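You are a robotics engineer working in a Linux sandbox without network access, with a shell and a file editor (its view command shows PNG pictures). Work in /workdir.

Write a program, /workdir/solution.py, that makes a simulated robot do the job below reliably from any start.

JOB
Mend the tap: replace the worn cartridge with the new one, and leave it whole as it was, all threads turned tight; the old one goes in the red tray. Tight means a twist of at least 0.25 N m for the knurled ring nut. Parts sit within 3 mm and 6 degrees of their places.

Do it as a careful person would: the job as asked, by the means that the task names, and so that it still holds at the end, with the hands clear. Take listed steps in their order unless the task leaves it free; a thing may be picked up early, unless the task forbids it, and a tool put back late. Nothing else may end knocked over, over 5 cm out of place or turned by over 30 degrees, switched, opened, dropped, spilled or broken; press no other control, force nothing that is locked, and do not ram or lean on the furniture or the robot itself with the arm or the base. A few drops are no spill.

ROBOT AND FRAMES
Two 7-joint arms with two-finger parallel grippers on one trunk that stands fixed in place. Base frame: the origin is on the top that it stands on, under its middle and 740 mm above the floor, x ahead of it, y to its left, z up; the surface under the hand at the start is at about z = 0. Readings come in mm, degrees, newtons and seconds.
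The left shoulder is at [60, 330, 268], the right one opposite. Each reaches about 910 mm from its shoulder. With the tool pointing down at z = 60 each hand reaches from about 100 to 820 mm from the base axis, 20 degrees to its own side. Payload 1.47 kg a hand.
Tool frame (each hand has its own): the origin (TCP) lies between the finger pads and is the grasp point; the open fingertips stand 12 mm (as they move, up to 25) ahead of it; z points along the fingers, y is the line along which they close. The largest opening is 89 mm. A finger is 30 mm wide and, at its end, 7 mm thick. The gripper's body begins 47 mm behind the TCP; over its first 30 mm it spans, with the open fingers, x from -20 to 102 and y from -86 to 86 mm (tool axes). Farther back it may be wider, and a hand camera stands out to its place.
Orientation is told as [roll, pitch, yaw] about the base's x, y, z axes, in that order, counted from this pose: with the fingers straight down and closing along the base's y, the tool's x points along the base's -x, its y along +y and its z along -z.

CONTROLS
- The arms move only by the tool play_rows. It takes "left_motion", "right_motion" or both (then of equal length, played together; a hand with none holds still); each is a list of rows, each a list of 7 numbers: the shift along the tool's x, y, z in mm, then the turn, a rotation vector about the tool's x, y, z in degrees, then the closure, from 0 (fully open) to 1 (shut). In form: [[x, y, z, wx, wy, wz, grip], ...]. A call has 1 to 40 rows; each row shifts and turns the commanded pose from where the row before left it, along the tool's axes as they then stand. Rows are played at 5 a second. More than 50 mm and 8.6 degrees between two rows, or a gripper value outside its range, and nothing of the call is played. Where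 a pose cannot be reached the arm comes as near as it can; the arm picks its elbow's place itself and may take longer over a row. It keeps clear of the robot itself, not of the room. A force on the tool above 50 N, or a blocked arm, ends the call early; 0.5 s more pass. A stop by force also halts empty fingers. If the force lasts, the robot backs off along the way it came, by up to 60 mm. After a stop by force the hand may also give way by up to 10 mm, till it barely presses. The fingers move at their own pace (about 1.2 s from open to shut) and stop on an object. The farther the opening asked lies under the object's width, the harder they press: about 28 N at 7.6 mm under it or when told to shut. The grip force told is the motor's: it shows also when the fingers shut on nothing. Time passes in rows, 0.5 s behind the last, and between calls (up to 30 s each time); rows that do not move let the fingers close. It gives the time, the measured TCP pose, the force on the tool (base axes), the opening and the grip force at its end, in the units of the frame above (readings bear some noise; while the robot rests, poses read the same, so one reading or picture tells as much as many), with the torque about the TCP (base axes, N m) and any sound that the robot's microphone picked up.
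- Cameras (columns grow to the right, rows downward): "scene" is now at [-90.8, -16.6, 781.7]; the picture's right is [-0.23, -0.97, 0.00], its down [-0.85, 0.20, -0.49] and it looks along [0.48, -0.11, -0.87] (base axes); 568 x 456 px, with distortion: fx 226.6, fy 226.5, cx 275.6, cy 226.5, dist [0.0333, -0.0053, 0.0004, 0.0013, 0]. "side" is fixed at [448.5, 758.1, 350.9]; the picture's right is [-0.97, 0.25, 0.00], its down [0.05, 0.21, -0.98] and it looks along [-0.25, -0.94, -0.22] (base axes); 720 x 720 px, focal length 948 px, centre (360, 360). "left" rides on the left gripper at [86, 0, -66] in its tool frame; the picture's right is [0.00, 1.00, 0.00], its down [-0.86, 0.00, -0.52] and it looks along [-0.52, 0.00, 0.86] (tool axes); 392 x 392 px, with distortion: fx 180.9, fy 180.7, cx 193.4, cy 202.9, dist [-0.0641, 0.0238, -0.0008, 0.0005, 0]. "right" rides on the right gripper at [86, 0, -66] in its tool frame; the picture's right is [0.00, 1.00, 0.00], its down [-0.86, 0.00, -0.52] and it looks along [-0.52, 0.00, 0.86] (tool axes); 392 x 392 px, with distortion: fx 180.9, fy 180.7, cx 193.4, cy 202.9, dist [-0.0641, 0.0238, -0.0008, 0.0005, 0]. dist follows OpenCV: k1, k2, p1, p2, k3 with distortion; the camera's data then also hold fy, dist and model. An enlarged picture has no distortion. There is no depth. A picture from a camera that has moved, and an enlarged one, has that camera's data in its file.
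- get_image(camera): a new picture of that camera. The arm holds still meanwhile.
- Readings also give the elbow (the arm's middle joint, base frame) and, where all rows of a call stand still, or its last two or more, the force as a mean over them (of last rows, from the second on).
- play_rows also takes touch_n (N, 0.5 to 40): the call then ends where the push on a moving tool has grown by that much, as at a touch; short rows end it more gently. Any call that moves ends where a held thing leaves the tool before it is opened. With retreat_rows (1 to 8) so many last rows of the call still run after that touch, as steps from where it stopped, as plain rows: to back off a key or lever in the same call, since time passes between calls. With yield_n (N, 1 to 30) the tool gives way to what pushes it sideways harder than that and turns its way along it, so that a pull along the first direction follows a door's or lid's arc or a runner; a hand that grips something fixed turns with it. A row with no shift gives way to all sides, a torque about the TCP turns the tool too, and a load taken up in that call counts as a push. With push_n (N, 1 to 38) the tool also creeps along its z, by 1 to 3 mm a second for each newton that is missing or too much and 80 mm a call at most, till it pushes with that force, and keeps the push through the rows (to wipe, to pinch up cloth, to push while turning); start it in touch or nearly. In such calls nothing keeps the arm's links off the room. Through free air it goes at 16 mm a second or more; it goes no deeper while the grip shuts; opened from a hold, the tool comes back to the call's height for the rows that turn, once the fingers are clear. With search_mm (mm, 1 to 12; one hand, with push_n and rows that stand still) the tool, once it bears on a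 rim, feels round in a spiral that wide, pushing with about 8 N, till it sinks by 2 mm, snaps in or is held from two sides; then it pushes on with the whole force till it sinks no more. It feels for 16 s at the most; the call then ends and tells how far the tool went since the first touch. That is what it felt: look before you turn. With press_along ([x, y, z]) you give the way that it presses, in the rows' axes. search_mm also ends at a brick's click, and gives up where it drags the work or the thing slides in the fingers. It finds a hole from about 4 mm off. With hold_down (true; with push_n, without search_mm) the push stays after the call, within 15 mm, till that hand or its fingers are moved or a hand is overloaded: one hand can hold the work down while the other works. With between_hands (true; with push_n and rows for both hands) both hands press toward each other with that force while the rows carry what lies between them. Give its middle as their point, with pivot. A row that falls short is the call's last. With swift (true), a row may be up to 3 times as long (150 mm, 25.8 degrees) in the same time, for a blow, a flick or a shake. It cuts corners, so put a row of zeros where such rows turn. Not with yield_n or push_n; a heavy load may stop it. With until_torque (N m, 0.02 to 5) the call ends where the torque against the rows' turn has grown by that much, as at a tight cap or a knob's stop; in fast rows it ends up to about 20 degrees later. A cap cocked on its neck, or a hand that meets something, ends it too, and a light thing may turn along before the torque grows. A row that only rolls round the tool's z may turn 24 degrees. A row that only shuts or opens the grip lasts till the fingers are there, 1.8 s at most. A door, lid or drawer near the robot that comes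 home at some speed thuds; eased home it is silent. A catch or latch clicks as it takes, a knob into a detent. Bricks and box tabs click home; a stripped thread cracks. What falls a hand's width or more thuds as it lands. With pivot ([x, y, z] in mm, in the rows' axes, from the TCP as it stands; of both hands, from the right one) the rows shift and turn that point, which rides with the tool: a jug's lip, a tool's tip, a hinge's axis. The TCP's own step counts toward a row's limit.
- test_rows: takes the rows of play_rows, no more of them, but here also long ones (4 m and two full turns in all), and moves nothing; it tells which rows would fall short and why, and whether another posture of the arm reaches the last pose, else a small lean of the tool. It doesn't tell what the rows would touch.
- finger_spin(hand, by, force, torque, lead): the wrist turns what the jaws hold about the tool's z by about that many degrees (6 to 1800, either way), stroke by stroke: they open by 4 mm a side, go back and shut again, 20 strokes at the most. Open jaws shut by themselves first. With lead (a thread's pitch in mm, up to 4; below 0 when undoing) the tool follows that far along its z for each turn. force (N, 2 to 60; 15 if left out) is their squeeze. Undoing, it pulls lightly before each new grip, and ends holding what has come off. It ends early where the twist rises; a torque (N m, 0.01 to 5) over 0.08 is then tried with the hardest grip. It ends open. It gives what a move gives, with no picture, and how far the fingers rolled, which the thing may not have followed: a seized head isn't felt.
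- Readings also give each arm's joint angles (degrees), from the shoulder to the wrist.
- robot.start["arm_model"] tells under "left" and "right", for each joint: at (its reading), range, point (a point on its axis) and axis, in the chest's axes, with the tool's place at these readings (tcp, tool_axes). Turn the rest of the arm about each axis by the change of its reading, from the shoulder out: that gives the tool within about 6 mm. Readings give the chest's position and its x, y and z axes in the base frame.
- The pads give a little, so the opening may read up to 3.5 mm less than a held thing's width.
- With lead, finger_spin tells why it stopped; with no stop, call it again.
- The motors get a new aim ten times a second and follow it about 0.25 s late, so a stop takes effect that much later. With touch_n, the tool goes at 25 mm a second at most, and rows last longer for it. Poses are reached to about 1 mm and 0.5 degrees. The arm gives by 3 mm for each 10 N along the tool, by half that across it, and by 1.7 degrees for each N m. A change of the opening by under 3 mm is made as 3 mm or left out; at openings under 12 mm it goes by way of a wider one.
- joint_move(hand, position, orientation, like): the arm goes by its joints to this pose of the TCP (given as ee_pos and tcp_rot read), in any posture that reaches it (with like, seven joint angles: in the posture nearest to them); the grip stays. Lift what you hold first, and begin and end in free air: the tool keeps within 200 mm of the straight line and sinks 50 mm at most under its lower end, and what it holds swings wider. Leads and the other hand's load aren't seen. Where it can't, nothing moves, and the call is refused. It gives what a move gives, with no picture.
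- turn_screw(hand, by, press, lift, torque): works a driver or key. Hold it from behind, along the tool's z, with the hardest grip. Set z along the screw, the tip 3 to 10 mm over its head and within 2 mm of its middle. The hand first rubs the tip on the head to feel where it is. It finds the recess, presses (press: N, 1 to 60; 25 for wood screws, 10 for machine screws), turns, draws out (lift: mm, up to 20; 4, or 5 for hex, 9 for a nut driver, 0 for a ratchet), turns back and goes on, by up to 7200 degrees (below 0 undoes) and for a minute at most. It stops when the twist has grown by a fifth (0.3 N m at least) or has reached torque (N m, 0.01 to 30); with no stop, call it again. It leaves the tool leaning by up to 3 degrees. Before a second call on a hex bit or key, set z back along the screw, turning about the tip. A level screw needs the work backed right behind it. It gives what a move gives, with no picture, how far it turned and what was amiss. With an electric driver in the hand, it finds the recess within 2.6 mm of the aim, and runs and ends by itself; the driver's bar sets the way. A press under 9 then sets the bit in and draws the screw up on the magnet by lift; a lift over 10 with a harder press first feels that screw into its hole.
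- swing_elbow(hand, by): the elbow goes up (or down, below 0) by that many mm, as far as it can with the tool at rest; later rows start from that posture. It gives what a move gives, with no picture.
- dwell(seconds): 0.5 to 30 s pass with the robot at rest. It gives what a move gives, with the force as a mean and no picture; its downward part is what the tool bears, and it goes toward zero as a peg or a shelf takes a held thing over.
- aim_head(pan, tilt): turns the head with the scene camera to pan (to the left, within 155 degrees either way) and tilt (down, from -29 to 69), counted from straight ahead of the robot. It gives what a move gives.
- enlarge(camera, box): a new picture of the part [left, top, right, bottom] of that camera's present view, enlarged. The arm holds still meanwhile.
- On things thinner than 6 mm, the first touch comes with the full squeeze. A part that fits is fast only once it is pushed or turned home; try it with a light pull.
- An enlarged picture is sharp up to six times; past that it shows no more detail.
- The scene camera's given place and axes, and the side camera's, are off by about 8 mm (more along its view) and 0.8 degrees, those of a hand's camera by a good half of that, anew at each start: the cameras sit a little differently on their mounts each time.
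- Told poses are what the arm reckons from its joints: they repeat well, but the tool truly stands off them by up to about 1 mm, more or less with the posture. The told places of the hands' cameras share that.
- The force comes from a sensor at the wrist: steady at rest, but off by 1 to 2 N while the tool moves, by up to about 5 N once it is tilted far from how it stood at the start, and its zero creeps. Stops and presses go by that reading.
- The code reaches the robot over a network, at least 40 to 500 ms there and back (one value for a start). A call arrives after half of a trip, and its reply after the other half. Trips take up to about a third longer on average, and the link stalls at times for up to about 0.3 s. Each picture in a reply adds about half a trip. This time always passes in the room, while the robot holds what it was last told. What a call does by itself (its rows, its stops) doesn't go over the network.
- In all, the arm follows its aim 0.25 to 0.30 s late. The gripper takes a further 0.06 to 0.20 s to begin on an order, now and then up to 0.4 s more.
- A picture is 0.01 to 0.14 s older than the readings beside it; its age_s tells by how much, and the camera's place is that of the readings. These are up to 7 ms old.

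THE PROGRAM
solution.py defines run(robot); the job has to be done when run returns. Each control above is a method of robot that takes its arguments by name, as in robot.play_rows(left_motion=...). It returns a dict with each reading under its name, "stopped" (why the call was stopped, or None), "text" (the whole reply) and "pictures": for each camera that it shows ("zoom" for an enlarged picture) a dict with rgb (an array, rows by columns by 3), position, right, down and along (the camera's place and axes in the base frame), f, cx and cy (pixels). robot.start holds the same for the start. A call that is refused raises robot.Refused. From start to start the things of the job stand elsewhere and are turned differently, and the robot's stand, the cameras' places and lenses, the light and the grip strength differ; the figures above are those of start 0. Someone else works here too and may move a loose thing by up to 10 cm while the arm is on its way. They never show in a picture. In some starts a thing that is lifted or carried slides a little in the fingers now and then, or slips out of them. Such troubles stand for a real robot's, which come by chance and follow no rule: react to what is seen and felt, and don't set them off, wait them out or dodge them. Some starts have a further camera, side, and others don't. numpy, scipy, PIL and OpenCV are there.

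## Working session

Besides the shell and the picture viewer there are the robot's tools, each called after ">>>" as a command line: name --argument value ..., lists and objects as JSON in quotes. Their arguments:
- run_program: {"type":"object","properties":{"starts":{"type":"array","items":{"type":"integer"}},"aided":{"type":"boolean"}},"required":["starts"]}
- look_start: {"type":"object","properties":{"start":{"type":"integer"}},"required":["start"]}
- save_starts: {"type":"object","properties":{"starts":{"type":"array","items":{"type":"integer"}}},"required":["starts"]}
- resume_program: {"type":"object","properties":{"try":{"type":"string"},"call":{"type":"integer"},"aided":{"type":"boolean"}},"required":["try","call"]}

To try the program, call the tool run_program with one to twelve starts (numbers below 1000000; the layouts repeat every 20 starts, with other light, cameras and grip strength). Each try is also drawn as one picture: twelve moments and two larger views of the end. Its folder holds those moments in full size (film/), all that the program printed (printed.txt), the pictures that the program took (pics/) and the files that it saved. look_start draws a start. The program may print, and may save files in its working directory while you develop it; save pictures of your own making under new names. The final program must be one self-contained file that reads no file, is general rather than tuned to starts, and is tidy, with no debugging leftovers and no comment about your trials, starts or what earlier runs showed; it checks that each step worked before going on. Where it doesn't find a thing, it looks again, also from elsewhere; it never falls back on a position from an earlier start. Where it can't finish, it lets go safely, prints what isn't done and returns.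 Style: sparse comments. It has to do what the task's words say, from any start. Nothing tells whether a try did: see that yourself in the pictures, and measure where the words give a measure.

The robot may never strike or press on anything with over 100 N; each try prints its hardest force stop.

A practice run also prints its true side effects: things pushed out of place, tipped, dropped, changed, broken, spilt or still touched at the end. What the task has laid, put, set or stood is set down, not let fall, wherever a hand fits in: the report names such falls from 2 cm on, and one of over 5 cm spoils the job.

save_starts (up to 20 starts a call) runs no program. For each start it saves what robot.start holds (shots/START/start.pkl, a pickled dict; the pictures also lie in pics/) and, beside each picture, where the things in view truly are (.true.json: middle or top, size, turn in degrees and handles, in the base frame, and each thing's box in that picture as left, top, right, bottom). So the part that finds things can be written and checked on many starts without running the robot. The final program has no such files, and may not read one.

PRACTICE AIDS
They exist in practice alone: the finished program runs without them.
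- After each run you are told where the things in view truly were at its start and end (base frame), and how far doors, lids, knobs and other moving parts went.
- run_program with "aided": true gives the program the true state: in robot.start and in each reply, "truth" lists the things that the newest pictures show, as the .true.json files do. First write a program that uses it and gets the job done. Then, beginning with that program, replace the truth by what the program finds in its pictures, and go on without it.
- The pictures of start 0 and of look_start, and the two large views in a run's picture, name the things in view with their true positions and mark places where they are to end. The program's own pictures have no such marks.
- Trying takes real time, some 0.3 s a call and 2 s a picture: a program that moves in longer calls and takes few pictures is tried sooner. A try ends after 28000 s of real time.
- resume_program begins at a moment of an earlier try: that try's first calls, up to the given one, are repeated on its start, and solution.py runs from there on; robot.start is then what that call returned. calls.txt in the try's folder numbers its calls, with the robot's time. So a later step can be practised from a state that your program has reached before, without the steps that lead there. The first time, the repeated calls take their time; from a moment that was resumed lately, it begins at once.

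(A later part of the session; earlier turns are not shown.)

>>> run_program --starts '[112,113,114,115,116,117,118,119,120,121,122,123]' --aided true

```text
start 112: the program ran to its end; ended at 692 s after 450 calls; force stops 0; side effects: none; picture: runs/037_start112/film.png
truly, at the start (base frame, mm): new cartridge middle [191.0, -41.0, 39.0], turned 149.0 degrees; chrome dome middle [170.0, 100.0, 122.0], turned -90.0 degrees; mixer lever middle [136.0, 100.0, 158.0], turned -90.0 degrees; worn cartridge middle [168.0, 100.0, 121.0], turned -90.0 degrees; scrap top [142.0, -165.0, 4.0], turned -109.0 degrees; leaflet middle [386.0, 137.0, 133.0], turned -72.0 degrees; red tray middle [142.0, -165.0, 13.0], turned -109.0 degrees
truly, at the end (base frame, mm): new cartridge middle [169.0, 100.0, 121.0], turned -91.0 degrees; chrome dome middle [170.0, 100.0, 122.0], turned -90.0 degrees; mixer lever middle [137.0, 100.0, 158.0], turned -90.0 degrees; worn cartridge middle [142.0, -170.0, 43.0], turned -81.0 degrees; scrap top [142.0, -165.0, 4.0], turned -109.0 degrees; red tray middle [142.0, -165.0, 13.0], turned -109.0 degrees; leaflet middle [386.0, 137.0, 133.0], turned -72.0 degrees

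start 113: the program ran to its end; ended at 629 s after 433 calls; force stops 0; side effects: none; picture: runs/037_start113/film.png
truly, at the start (base frame, mm): new cartridge middle [346.0, -12.0, 39.0], turned -111.0 degrees; chrome dome middle [270.0, 100.0, 122.0], turned -90.0 degrees; mixer lever middle [236.0, 100.0, 158.0], turned -90.0 degrees; worn cartridge middle [268.0, 100.0, 121.0], turned -90.0 degrees; scrap top [188.0, -111.0, 4.0], turned -136.0 degrees; leaflet middle [494.0, 219.0, 133.0], turned -86.0 degrees; red tray middle [188.0, -111.0, 13.0], turned -136.0 degrees
truly, at the end (base frame, mm): new cartridge middle [269.0, 100.0, 121.0], turned -92.0 degrees; chrome dome middle [270.0, 100.0, 122.0], turned -85.0 degrees; mixer lever middle [236.0, 100.0, 158.0], turned -90.0 degrees; worn cartridge middle [187.0, -113.0, 43.0], turned -118.0 degrees; scrap top [188.0, -111.0, 4.0], turned -136.0 degrees; red tray middle [188.0, -111.0, 13.0], turned -136.0 degrees

start 114: the program ran to its end; ended at 670 s after 438 calls; force stops 0; side effects: none; picture: runs/037_start114/film.png
truly, at the start (base frame, mm): new cartridge middle [231.0, 4.0, 39.0], turned 93.0 degrees; chrome dome middle [220.0, 150.0, 122.0], turned -90.0 degrees; mixer lever middle [186.0, 150.0, 158.0], turned -90.0 degrees; worn cartridge middle [218.0, 150.0, 121.0], turned -90.0 degrees; scrap top [129.0, -37.0, 4.0], turned -2.0 degrees; leaflet middle [487.0, 345.0, 133.0], turned -111.0 degrees; red tray middle [129.0, -37.0, 13.0], turned -2.0 degrees
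truly, at the end (base frame, mm): new cartridge middle [219.0, 150.0, 121.0], turned -91.0 degrees; chrome dome middle [220.0, 150.0, 122.0], turned -90.0 degrees; mixer lever middle [187.0, 150.0, 158.0], turned -89.0 degrees; worn cartridge middle [125.0, -38.0, 43.0], turned -65.0 degrees; scrap top [129.0, -37.0, 4.0], turned -2.0 degrees; red tray middle [129.0, -37.0, 13.0], turned -2.0 degrees

start 115: the program ran to its end; ended at 1091 s after 620 calls; force stops 0; side effects: none; picture: runs/037_start115/film.png
truly, at the start (base frame, mm): new cartridge middle [111.0, -1.0, 39.0], turned 177.0 degrees; chrome dome middle [170.0, 150.0, 122.0], turned -90.0 degrees; mixer lever middle [136.0, 150.0, 158.0], turned -90.0 degrees; worn cartridge middle [168.0, 150.0, 121.0], turned -90.0 degrees; scrap top [164.0, -161.0, 4.0], turned -80.0 degrees; leaflet middle [423.0, 205.0, 133.0], turned -78.0 degrees
truly, at the end (base frame, mm): new cartridge middle [168.0, 150.0, 121.0], turned -91.0 degrees; chrome dome middle [170.0, 150.0, 122.0], turned -89.0 degrees; mixer lever middle [136.0, 150.0, 158.0], turned -90.0 degrees; worn cartridge middle [162.0, -166.0, 43.0], turned -108.0 degrees; scrap top [164.0, -161.0, 4.0], turned -80.0 degrees; red tray middle [164.0, -161.0, 13.0], turned -80.0 degrees
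new cartridge: stopped in row 8 (left hand): the held thing left the tool; the commanded pose is now the measured one

start 116: the program ran to its end; ended at 635 s after 431 calls; force stops 0; side effects: none; picture: runs/037_start116/film.png
truly, at the start (base frame, mm): new cartridge middle [344.0, 221.0, 39.0], turned 32.0 degrees; chrome dome middle [220.0, 150.0, 122.0], turned -90.0 degrees; mixer lever middle [186.0, 150.0, 158.0], turned -90.0 degrees; worn cartridge middle [218.0, 150.0, 121.0], turned -90.0 degrees; scrap top [271.0, -38.0, 4.0], turned 109.0 degrees; leaflet middle [504.0, 164.0, 133.0], turned -97.0 degrees; red tray middle [271.0, -38.0, 13.0], turned 109.0 degrees
truly, at the end (base frame, mm): new cartridge middle [219.0, 150.0, 121.0], turned -90.0 degrees; chrome dome middle [220.0, 150.0, 122.0], turned -90.0 degrees; mixer lever middle [187.0, 150.0, 158.0], turned -91.0 degrees; worn cartridge middle [271.0, -43.0, 43.0], turned -45.0 degrees; scrap top [271.0, -38.0, 4.0], turned 109.0 degrees; red tray middle [271.0, -38.0, 13.0], turned 109.0 degrees; leaflet middle [504.0, 164.0, 133.0], turned -97.0 degrees

start 117: the program ran to its end; ended at 777 s after 441 calls; force stops 0; side effects: none; picture: runs/037_start117/film.png
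truly, at the start (base frame, mm): new cartridge middle [256.0, -1.0, 39.0], turned -72.0 degrees; chrome dome middle [170.0, 150.0, 122.0], turned -90.0 degrees; mixer lever middle [136.0, 150.0, 158.0], turned -90.0 degrees; worn cartridge middle [168.0, 150.0, 121.0], turned -90.0 degrees; scrap top [104.0, -128.0, 4.0], turned -153.0 degrees; leaflet middle [426.0, 159.0, 133.0], turned -82.0 degrees
truly, at the end (base frame, mm): new cartridge middle [168.0, 150.0, 121.0], turned -91.0 degrees; chrome dome middle [170.0, 150.0, 122.0], turned -91.0 degrees; mixer lever middle [136.0, 150.0, 158.0], turned -90.0 degrees; worn cartridge middle [100.0, -130.0, 43.0], turned -114.0 degrees; scrap top [104.0, -128.0, 4.0], turned -153.0 degrees; red tray middle [104.0, -128.0, 13.0], turned -153.0 degrees

start 118: the program ran to its end; ended at 840 s after 466 calls; force stops 0; side effects: none; picture: runs/037_start118/film.png
truly, at the start (base frame, mm): new cartridge middle [285.0, 145.0, 39.0], turned 39.0 degrees; chrome dome middle [170.0, 150.0, 122.0], turned -90.0 degrees; mixer lever middle [136.0, 150.0, 158.0], turned -90.0 degrees; scrap top [151.0, -81.0, 4.0], turned 59.0 degrees; leaflet middle [467.0, 330.0, 133.0], turned -78.0 degrees
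truly, at the end (base frame, mm): new cartridge middle [168.0, 150.0, 121.0], turned -92.0 degrees; chrome dome middle [170.0, 150.0, 122.0], turned -90.0 degrees; mixer lever middle [136.0, 150.0, 158.0], turned -90.0 degrees; worn cartridge middle [151.0, -85.0, 43.0], turned -76.0 degrees; scrap top [151.0, -81.0, 4.0], turned 59.0 degrees; red tray middle [151.0, -81.0, 13.0], turned 59.0 degrees

start 119: the program ran to its end; ended at 726 s after 447 calls; force stops 0; side effects: none; picture: runs/037_start119/film.png
truly, at the start (base frame, mm): new cartridge middle [358.0, -27.0, 39.0], turned 162.0 degrees; chrome dome middle [270.0, 100.0, 122.0], turned -90.0 degrees; mixer lever middle [236.0, 100.0, 158.0], turned -90.0 degrees; worn cartridge middle [268.0, 100.0, 121.0], turned -90.0 degrees; scrap top [241.0, -130.0, 4.0], turned -61.0 degrees; leaflet middle [561.0, 157.0, 133.0], turned -88.0 degrees; red tray middle [241.0, -130.0, 13.0], turned -61.0 degrees
truly, at the end (base frame, mm): new cartridge middle [269.0, 100.0, 121.0], turned -91.0 degrees; chrome dome middle [270.0, 100.0, 122.0], turned -90.0 degrees; mixer lever middle [237.0, 100.0, 158.0], turned -89.0 degrees; worn cartridge middle [240.0, -129.0, 43.0], turned -173.0 degrees; scrap top [241.0, -130.0, 4.0], turned -61.0 degrees; red tray middle [241.0, -130.0, 13.0], turned -61.0 degrees

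start 120: the program ran to its end; ended at 688 s after 419 calls; force stops 0; side effects: none; picture: runs/037_start120/film.png
truly, at the start (base frame, mm): new cartridge middle [206.0, 86.0, 39.0], turned -69.0 degrees; chrome dome middle [320.0, 50.0, 122.0], turned -90.0 degrees; mixer lever middle [286.0, 50.0, 158.0], turned -90.0 degrees; worn cartridge middle [318.0, 50.0, 121.0], turned -90.0 degrees; scrap top [225.0, -128.0, 4.0], turned 38.0 degrees; leaflet middle [570.0, 41.0, 133.0], turned -90.0 degrees; red tray middle [225.0, -128.0, 13.0], turned 38.0 degrees
truly, at the end (base frame, mm): new cartridge middle [319.0, 50.0, 121.0], turned -90.0 degrees; chrome dome middle [320.0, 50.0, 122.0], turned -90.0 degrees; mixer lever middle [286.0, 50.0, 158.0], turned -90.0 degrees; worn cartridge middle [223.0, -130.0, 43.0], turned -115.0 degrees; scrap top [225.0, -128.0, 4.0], turned 38.0 degrees; red tray middle [225.0, -128.0, 13.0], turned 38.0 degrees; leaflet middle [570.0, 41.0, 133.0], turned -90.0 degrees

start 121: the program ran to its end; ended at 771 s after 478 calls; force stops 0; side effects: none; picture: runs/037_start121/film.png
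truly, at the start (base frame, mm): new cartridge middle [393.0, 35.0, 39.0], turned 47.0 degrees; chrome dome middle [220.0, 150.0, 122.0], turned -90.0 degrees; mixer lever middle [186.0, 150.0, 158.0], turned -90.0 degrees; worn cartridge middle [218.0, 150.0, 121.0], turned -90.0 degrees; scrap top [272.0, -191.0, 4.0], turned -107.0 degrees; leaflet middle [462.0, 320.0, 133.0], turned -106.0 degrees; red tray middle [272.0, -191.0, 13.0], turned -107.0 degrees
truly, at the end (base frame, mm): new cartridge middle [218.0, 150.0, 121.0], turned -90.0 degrees; chrome dome middle [220.0, 150.0, 122.0], turned 29.0 degrees; mixer lever middle [186.0, 150.0, 158.0], turned -91.0 degrees; worn cartridge middle [271.0, -195.0, 43.0], turned -83.0 degrees; scrap top [272.0, -191.0, 4.0], turned -107.0 degrees; red tray middle [272.0, -191.0, 13.0], turned -107.0 degrees
dome: stopped in row 1 (left hand): the held thing left the tool; the commanded pose is now the measured one

start 122: the program ran to its end; ended at 729 s after 472 calls; force stops 0; side effects: none; picture: runs/037_start122/film.png
truly, at the start (base frame, mm): new cartridge middle [202.0, -14.0, 39.0], turned 87.0 degrees; chrome dome middle [170.0, 200.0, 122.0], turned -90.0 degrees; mixer lever middle [136.0, 200.0, 158.0], turned -90.0 degrees; worn cartridge middle [168.0, 200.0, 121.0], turned -90.0 degrees; scrap top [173.0, -155.0, 4.0], turned -76.0 degrees; leaflet middle [413.0, 230.0, 133.0], turned -89.0 degrees
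truly, at the end (base frame, mm): new cartridge middle [202.0, -14.0, 39.0], turned 87.0 degrees; knurled ring nut middle [489.0, -49.0, 9.0], turned -118.0 degrees; chrome dome middle [239.0, 50.0, 17.0], turned -132.0 degrees; mixer lever middle [297.0, -48.0, 14.0], turned -147.0 degrees; worn cartridge middle [168.0, 200.0, 121.0], turned -90.0 degrees; scrap top [173.0, -155.0, 4.0], turned -76.0 degrees; leaflet middle [421.0, 224.0, 133.0], turned -88.0 degrees; red tray middle [173.0, -155.0, 13.0], turned -76.0 degrees
ring nut: stopped in row 7 (left hand): the held thing left the tool; the commanded pose is now the measured one
ring nut: it is not where it was
ring nut: stopped in row 4 (left hand): the arm was blocked (forearm on something outside); the commanded pose is now the measured one
ring nut: stopped in row 4 (left hand): the arm was blocked (forearm on something outside); the commanded pose is now the measured one
ring nut: stopped in row 4 (left hand): the arm was blocked (forearm on something outside); the commanded pose is now the measured one
ring nut: stopped in row 4 (left hand): the arm was blocked (forearm on something outside); the commanded pose is now the measured one
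ring nut: stopped in row 4 (left hand): the arm was blocked (forearm on something outside); the commanded pose is now the measured one
ring nut: stopped in row 4 (left hand): the arm was blocked (forearm on something outside); the commanded pose is now the measured one
Stopped: the ring nut could not be handled. Not done: unscrew the ring nut, put the worn cartridge in the tray, fit the new cartridge, tighten the ring nut, snap the dome on, snap the lever on.

start 123: the program ran to its end; ended at 673 s after 456 calls; force stops 0; side effects: none; picture: runs/037_start123/film.png
truly, at the start (base frame, mm): new cartridge middle [249.0, 61.0, 39.0], turned -167.0 degrees; chrome dome middle [170.0, 150.0, 122.0], turned -90.0 degrees; mixer lever middle [136.0, 150.0, 158.0], turned -90.0 degrees; worn cartridge middle [168.0, 150.0, 121.0], turned -90.0 degrees; scrap top [257.0, -53.0, 4.0], turned -102.0 degrees; leaflet middle [445.0, 312.0, 133.0], turned -70.0 degrees; red tray middle [257.0, -53.0, 13.0], turned -102.0 degrees; contact glue tube middle [490.0, 660.0, 75.0], turned -99.0 degrees
truly, at the end (base frame, mm): new cartridge middle [168.0, 150.0, 121.0], turned -90.0 degrees; chrome dome middle [170.0, 150.0, 122.0], turned -90.0 degrees; mixer lever middle [136.0, 150.0, 158.0], turned -90.0 degrees; worn cartridge middle [258.0, -56.0, 43.0], turned -62.0 degrees; scrap top [257.0, -53.0, 4.0], turned -102.0 degrees; red tray middle [257.0, -53.0, 13.0], turned -102.0 degrees
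```

```bash
cd /workdir; awk '/transfer dome/{f=1} f' runs/037_start122/log.txt | grep -v "test_rows\|stow\|regrip\|free_hands\|search" | cut -c1-185 | head -42; grep lay_out runs/037_start122/log.txt | cut -c1-200
```

```text
transfer dome #103 t=134 at l [238.7  49.7  86.8  92.7   0.2   0.1] F=[-0.5 -0.2 -0.6] w=65.2 [39s]
      approach ring nut [170.2 200.3 132.  134.4   0.    0. ] strain 4 room 54 q [ 40.4 -70.3   7.7 169.2   7.3  81.1  -3.6] 
    grasp ring nut #115 t=149 at l [170.2 199.6 132.2 134.5   0.1  -0.2] F=[ 4.1  0.4 -0.6] w=45.4 
      sight ring nut [0.8] [171.1 200.7 174.6] -149.8 err [1.1 0.7 0.6] 
      sight ring nut [0.78] [170.3 200.2 173.7] -149.8 err [ 0.3  0.2 -0.3] 
    inspect ring nut hold [ -0.2   0.1 -24. ] -0.0 err [ 0.3  0.2 -0.3] 
   #170 play_rows ['heard: thud', 'stopped in row 7 (left hand): the held thing left the tool; the commanded pose is now the measured one']
    approach RAISED Mishap('stopped in row 7 (left hand): the held thing left the tool; the commanded pose is now the measured one') #170 t=257 at l [ 390.4 -125.3  113.5  126.     0.1 
!! ring nut: stopped in row 7 (left hand): the held thing left the tool; the commanded pose is now the measured one
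      release ring nut #172 t=262 at l [ 390.3 -125.3  113.6  126.     0.1   -0.2] F=[-0.5 -0.5 -0.5] w=63.7 
      approach ring nut [ 390.4 -125.5  200.   120.     0.     0. ] strain -6 room 89 q [ 23.   22.8  36.8  96.9 -15.   65.2   4.1] 
        approach ring nut [ 377.4 -129.1  200.   210.     0.     0. ] strain 85 room 74 q [35.2 19.7 23.4 97.9 -8.6 64.3 91. ] 
      identify ring nut at [ 377.4 -129.1    0. ] [[0.73, 0.74]] -> 0.69 (array([ 365.7, -127.2,   22.2]), 90, -169) TILTED [365.0, -128.0, 23.0] 90 yaw -79.0 z [0.0, 46.0] 
        approach ring nut [ 365.7 -127.2   30.2  100.8    0.     0. ] strain -23 room 24 q [ 24.1  29.6  36.  107.5 -22.4  50.   -7.9] 
      grasp ring nut #195 t=293 at l [ 365.2 -127.    30.8  100.9   -0.4   -0.2] F=[ 0.   0.2 -0.7] w=18.0 [16s]
      hand_over ring nut #221 t=337 at r [ 289.4 -100.7  329.5 -179.7   45.   -89.5] F=[ 0.  -0.1  0.6] w=43.9 [74s]
    retrieve ring nut #221 t=337 at r [ 289.4 -100.7  329.5 -179.7   45.   -89.5] F=[ 0.  -0.1  0.6] w=43.9 [94s]
        approach ring nut [ 415.  -100.    24.  -147.1    0.     0. ] strain 0 room 38 q [ -4.1   1.1  37.2 136.4  -1.   42.4   1. ] 
        release ring nut #230 t=363 at r [ 415.8  -99.1   24.  -147.2    0.3    0. ] F=[-0.1 -0.3  0.1] w=56.5 
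        sight ring nut [0.52] [419.4 -98.5   0.1] -147.2 TILTED [415.0, -99.0, 100.0] 179 yaw 32.0 z [90.0, 109.0] 
      approach ring nut [415.9 -99.1 200.  120.    0.    0. ] strain -10 room 59 q [ 23.8  20.6  30.8  98.2 -11.3  64.5  -1.8] 
        approach ring nut [416.4 -98.3 200.  210.    0.    0. ] strain 80 room 45 q [34.3 18.6 18.2 98.8 -6.2 63.6 84.5] 
      identify ring nut at [416.4 -98.3   0. ] [[0.81, 0.82]] -> 0.81 (array([417.1, -98.7,   8.9]), 180, -1) TILTED [415.0, -99.0, 100.0] 179 yaw 32.0 z [90.0, 109.0] 
        approach ring nut [417.1 -98.7  30.3 150.   22.    0. ] strain 20 room 28 q [ 35.7  16.4  14.6 129.4 -40.   17.5  55.9] 
      grasp ring nut #255 t=403 at l [417.  -98.6  30.5 150.3  22.2   0.2] F=[-0.6 -0.6 -0.1] w=43.9 
      hand_over ring nut #277 t=443 at r [ 289.6  -99.9  330.3 -179.9   30.4  -89.9] F=[0.1 0.2 0.3] w=43.9 [54s]
    retrieve ring nut #277 t=443 at r [ 289.6  -99.9  330.3 -179.9   30.4  -89.9] F=[0.1 0.2 0.3] w=43.9 [69s]
        approach ring nut [ 415.  -100.    24.  -147.1    0.     0. ] strain 0 room 38 q [ -3.    1.5  35.9 136.3  -1.   42.6   0.7] [15s]
        release ring nut #288 t=474 at r [ 415.3  -99.6   24.1 -147.    -0.3    0.2] F=[-0.2  0.  -0.1] w=56.5 
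        sight ring nut [0.87] [418.5 -99.5   0.1] 93.0 err [2.5 0.5 0.1] 
      approach ring nut [415.3 -99.7 200.  120.    0.    0. ] strain -10 room 59 q [27.3 20.1 26.8 98.1 -9.9 64.4 -2.9] 
        approach ring nut [416.4 -98.9 200.  210.    0.    0. ] strain 80 room 45 q [37.5 18.5 14.8 98.6 -5.2 63.4 83.9] 
      identify ring nut at [416.4 -98.9   0. ] [[0.9, 0.91]] -> 0.90 (array([416.6, -99.2,   8.9]), 0, 0) err [0.6 0.8 0. ] 
  recover ring nut #304 t=494 at l [415.9 -99.6 199.3 210.    0.    0.1] F=[-0.5 -0.5 -0.9] w=64.1 [279s]
      approach ring nut [416.6 -99.2  24.  104.5   0.    0. ] strain -25 room 30 q [ 27.8  29.   25.3 106.1 -16.   48.4 -14.5] 
      sight ring nut [0.07] None None  
    grasp RAISED Mishap('it is not where it was') #308 t=505 at l [415.2 -99.3  83.  104.5   0.    0.1] F=[-0.6 -0.2 -0.6] w=56.2 [0.07]
!! ring nut: it is not where it was
      approach ring nut [416.6 -99.2 200.  120.    0.    0. ] strain -10 room 59 q [27.6 19.8 26.  98.4 -9.4 64.  -3.7] 
        approach ring nut [397.2 -84.8 200.  210.    0.    0. ] strain 81 room 30 q [ 36.7  14.   15.6 104.7  -4.4  61.6  84. ] 
      identify ring nut at [397.2 -84.8   0. ] [[0.2, 0.25]] -> 0.00  
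      approach ring nut [ 344. -116.  200.  120.    0.    0.] strain -2 room 91 q [ 32.5  14.2  27.4 105.6  -7.6  62.    2.9] 
  lay_out  views 3 tap (array([176., 198.,   0.]), 180) [ 6. -2.] tray [ 173. -156.    0.] [ 0. -1.] leaflet [310.  235.5   0. ] new [188. -12.   0.] [-14.   2.] 
  lay_out  views 3 tap (array([170.2, 200.3,   0. ]), 179) [0.2 0.3] tray [ 172. -158.    0.] [-1. -3.] leaflet [310.  231.5   0. ] new [196.  -8.   0.] [-6.  6.] 
```

View /workdir/runs/037_start122/film.png

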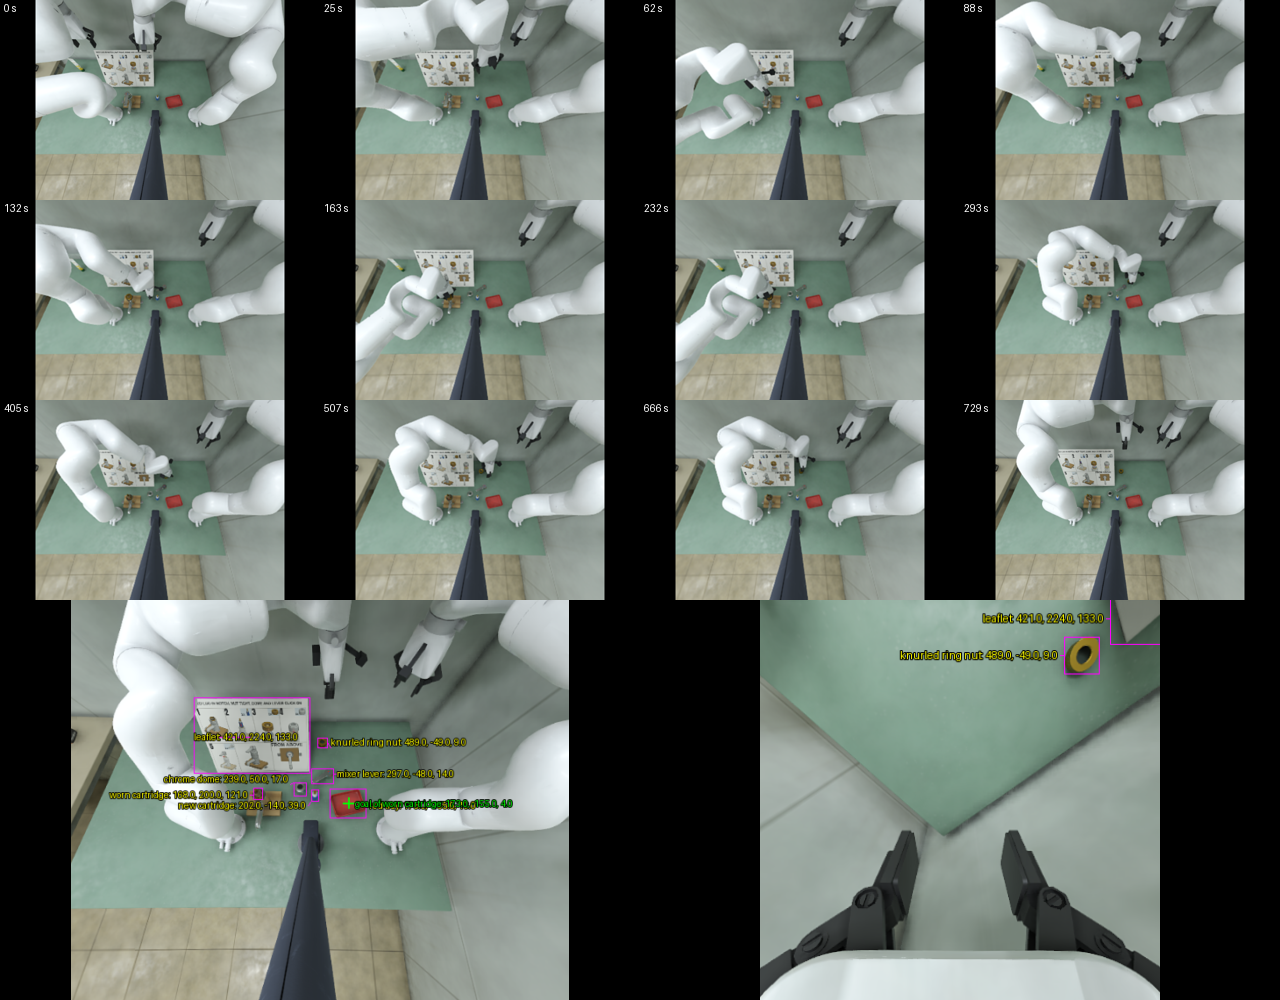

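```bash
cd /workdir; cp -r src /tmp/src_037; wc -l src/*.py; cat mk; cat src/1_geom.py
```

```text
  181 src/1_geom.py
  176 src/2_vision.py
  210 src/3_arm.py
  262 src/4_bench.py
  107 src/5_search.py
  525 src/6_job.py
 1461 total
#!/bin/sh
cd /workdir; cat src/*.py "$@" > solution.py; python3 -c "import ast;ast.parse(open('solution.py').read())"
"""Replace a mixer tap's cartridge. Units: mm, degrees, N.

The left arm does the job and finds everything with its hand camera, by fitting outlines of the parts.
The right arm helps only to pick up a fallen part and to turn it upright.
"""
import contextlib
import functools
import itertools
import math

import cv2
import numpy as np
from scipy import ndimage
from scipy.optimize import least_squares, minimize
from scipy.spatial.transform import Rotation

UP = np.array([0.0, 0.0, 1.0])
FLAT = np.array([1.0, 1.0, 0.0])


class Mishap(Exception):
    """A step went wrong and may be tried again."""


class NoRoom(Mishap):
    """The hand cannot get to a place."""


class GiveUp(Exception):
    """The job cannot be finished."""


# Geometry

def unit(angle):
    angle = np.radians(angle)
    return np.stack([np.cos(angle), np.sin(angle), 0 * angle], -1)


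def bearing(vector):
    return math.degrees(math.atan2(vector[1], vector[0]))


def wrap(angle):
    return (angle + 180) % 360 - 180


def span(vector):
    return np.linalg.norm(np.asarray(vector)[..., :2], axis=-1)


def turned(yaw=0.0, pitch=0.0, roll=0.0):
    return Rotation.from_euler("xyz", [roll, pitch, yaw], degrees=True).as_matrix()


def lattice(xs, ys, zs):
    return np.stack(np.meshgrid(xs, ys, zs, indexing="ij"), -1).reshape(-1, 3).astype(float)


def around(reach, step):
    return step * np.arange(-(reach // step), reach // step + 1)


class Pose:
    def __init__(self, origin, axes=np.eye(3)):
        self.origin, self.axes = np.array(origin, float), axes

    def __call__(self, points):
        return self.origin + np.asarray(points) @ self.axes.T

    def __matmul__(self, other):
        return Pose(self(other.origin), self.axes @ other.axes)

    def inverse(self):
        return Pose(-self.origin @ self.axes, self.axes.T)

    @property
    def heading(self):
        return bearing(self.axes[:, 0])

    @property
    def tilt(self):
        return math.degrees(math.acos(np.clip(self.axes[2, 2], -1, 1)))


class Solid:
    """A box between two corners in a frame, or the upright cylinder inside that box."""

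    def __init__(self, pose, low, high, cylinder=False):
        self.pose, self.back, self.cylinder = pose, pose.inverse(), cylinder
        self.low, self.high = np.array(low, float), np.array(high, float)

    @classmethod
    def post(cls, pose, radius, height):
        return cls(pose, (-radius, -radius, 0), (radius, radius, height), True)

    def gap(self, points):
        local = self.back(points)
        out = np.maximum(self.low - local, local - self.high)
        if self.cylinder:
            out = np.stack([span(local) - self.high[0], out[..., 2]], -1)
        return np.linalg.norm(np.maximum(out, 0), axis=-1) + np.minimum(out.max(-1), 0)

    def corners(self):
        if self.cylinder:
            ring = self.high[0] * unit(np.arange(0, 360, 30))
            return self.pose(np.vstack([ring, ring + self.high[2] * UP]))
        return self.pose(lattice(*zip(self.low, self.high)))


class Shape:
    """A turned part: its (radius, height) profile, plus a handle along x and painted dots.

    smooth: heights at which the profile bends without a crease, so that it shows only from the side.
    """

    def __init__(self, profile, handle=None, dots=(), smooth=()):
        self.profile, self.dots, self.smooth = np.array(profile, float), dots, smooth
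        self.radius, self.height = self.profile.max(0)
        self.handle = Solid(Pose((0, 0, 0)), *handle) if handle else None
        self.skin = np.vstack([r * unit(np.arange(0, 360, 30)) + h * UP for r, h in profile if r > 0])
        if handle:
            (x0, y0, z0), (x1, y1, z1) = handle
            self.skin = np.vstack([self.skin, lattice(np.linspace(x0, x1, 5), (y0, y1), (z0, z1))])
        section = cv2.fillPoly(np.zeros((400, 160), np.uint8), [np.int32(4 * self.profile + [0, 8])], 1)
        self.section = cv2.erode(section, np.ones((5, 5), np.uint8)) > 0
        grid = lattice(around(90, 3), around(27, 3), range(0, 80, 3))
        self.body = grid[self.contains(grid)]

    def solids(self, pose):
        tiers = ((15, 40), (11, 56), (5, 78)) if self is CARTRIDGE else ((self.radius, self.height),)
        solids = [Solid.post(pose, *tier) for tier in tiers]
        return solids + ([Solid(pose, self.handle.low, self.handle.high)] if self.handle else [])

    def laid(self, point, axes):
        """The pose in which the part, so turned, rests with its middle over a point."""
        return Pose(point - self.height / 2 * axes[:, 2] * FLAT - (self.skin @ axes[2]).min() * UP, axes)

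    def middle(self, pose):
        return pose(self.height / 2 * UP)

    def contains(self, points):
        rows = np.clip(4 * points[..., 2] + 8, 0, 399).astype(int)
        inside = self.section[rows, np.clip(4 * span(points), 0, 159).astype(int)]
        return inside | (self.handle.gap(points) < -0.5) if self.handle else inside

    def outline(self, eye):
        """Points on the edges that an eye sees, and the edges' directions, in the part's frame."""
        points, directions, lines = [], [], []
        rings = [(0, r, h) for r, h in self.profile if r > 0] + list(self.dots)
        for side, radius, height in rings:
            angles = np.linspace(0, 360, max(14, int(2.5 * radius)), endpoint=False)
            if height in self.smooth:
                ray = eye - height * UP
                angles = angles[unit(angles) @ ray - radius < 0.45 * np.linalg.norm(ray)]
            points.append(radius * unit(angles) + [0, side, height])
            directions.append(unit(angles + 90))
        for (r0, h0), (r1, h1) in zip(self.profile, self.profile[1:]):
            if h0 - h1 > 5 and abs(r0 - r1) < 1 and span(eye) > r0 > 0:
                for sign in (-1, 1):
                    rim = r0 * unit(bearing(eye) + sign * math.degrees(math.acos(r0 / span(eye))))
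                    lines.append((rim + h0 * UP, rim + h1 * UP))
        if self.handle:
            lines += [(a, b) for a, b in itertools.combinations(self.handle.corners(), 2)
                      if np.count_nonzero(a - b) == 1 and max(a[0], b[0]) > 2 * self.radius]
        for a, b in lines:
            length = np.linalg.norm(b - a)
            points.append(np.linspace(a, b, int(length / 3) + 3)[1:-1])
            directions.append(np.tile((b - a) / length, (len(points[-1]), 1)))
        points, directions = np.vstack(points), np.vstack(directions)
        rays = (eye - points) / np.linalg.norm(eye - points, axis=1, keepdims=True)
        seen = ~self.contains(points + rays * np.r_[1:50:0.7, 50:90:3][:, None, None]).any(0)
        return points[seen], directions[seen]


LEVER = Shape([(0, 27), (18.9, 27), (21.1, 22.3), (21.1, 15.4), (20.9, 0), (0, 0)],
              handle=((18, -9.5, 20.2), (87, 9.5, 26)), dots=((4, 2.8, 27), (-4, 2.8, 27)), smooth=(22.3, 15.4))
DOME = Shape([(11.9, 32.9), (22.4, 30.5), (26.1, 23.8), (25.7, 0), (23.5, 0), (23.5, 23), (21, 29)])
NUT = Shape([(12.5, 17.8), (22.2, 17.6), (22.2, 0), (19, 0), (19, 15), (11.7, 16.4)])
CARTRIDGE = Shape([(0, 77.8), (4.2, 77.8), (5.1, 76.5), (5.1, 55.6), (10, 55.6), (11.1, 54), (11.1, 40),
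                   (14.9, 40), (14.9, 1.6), (0, 0)])
```

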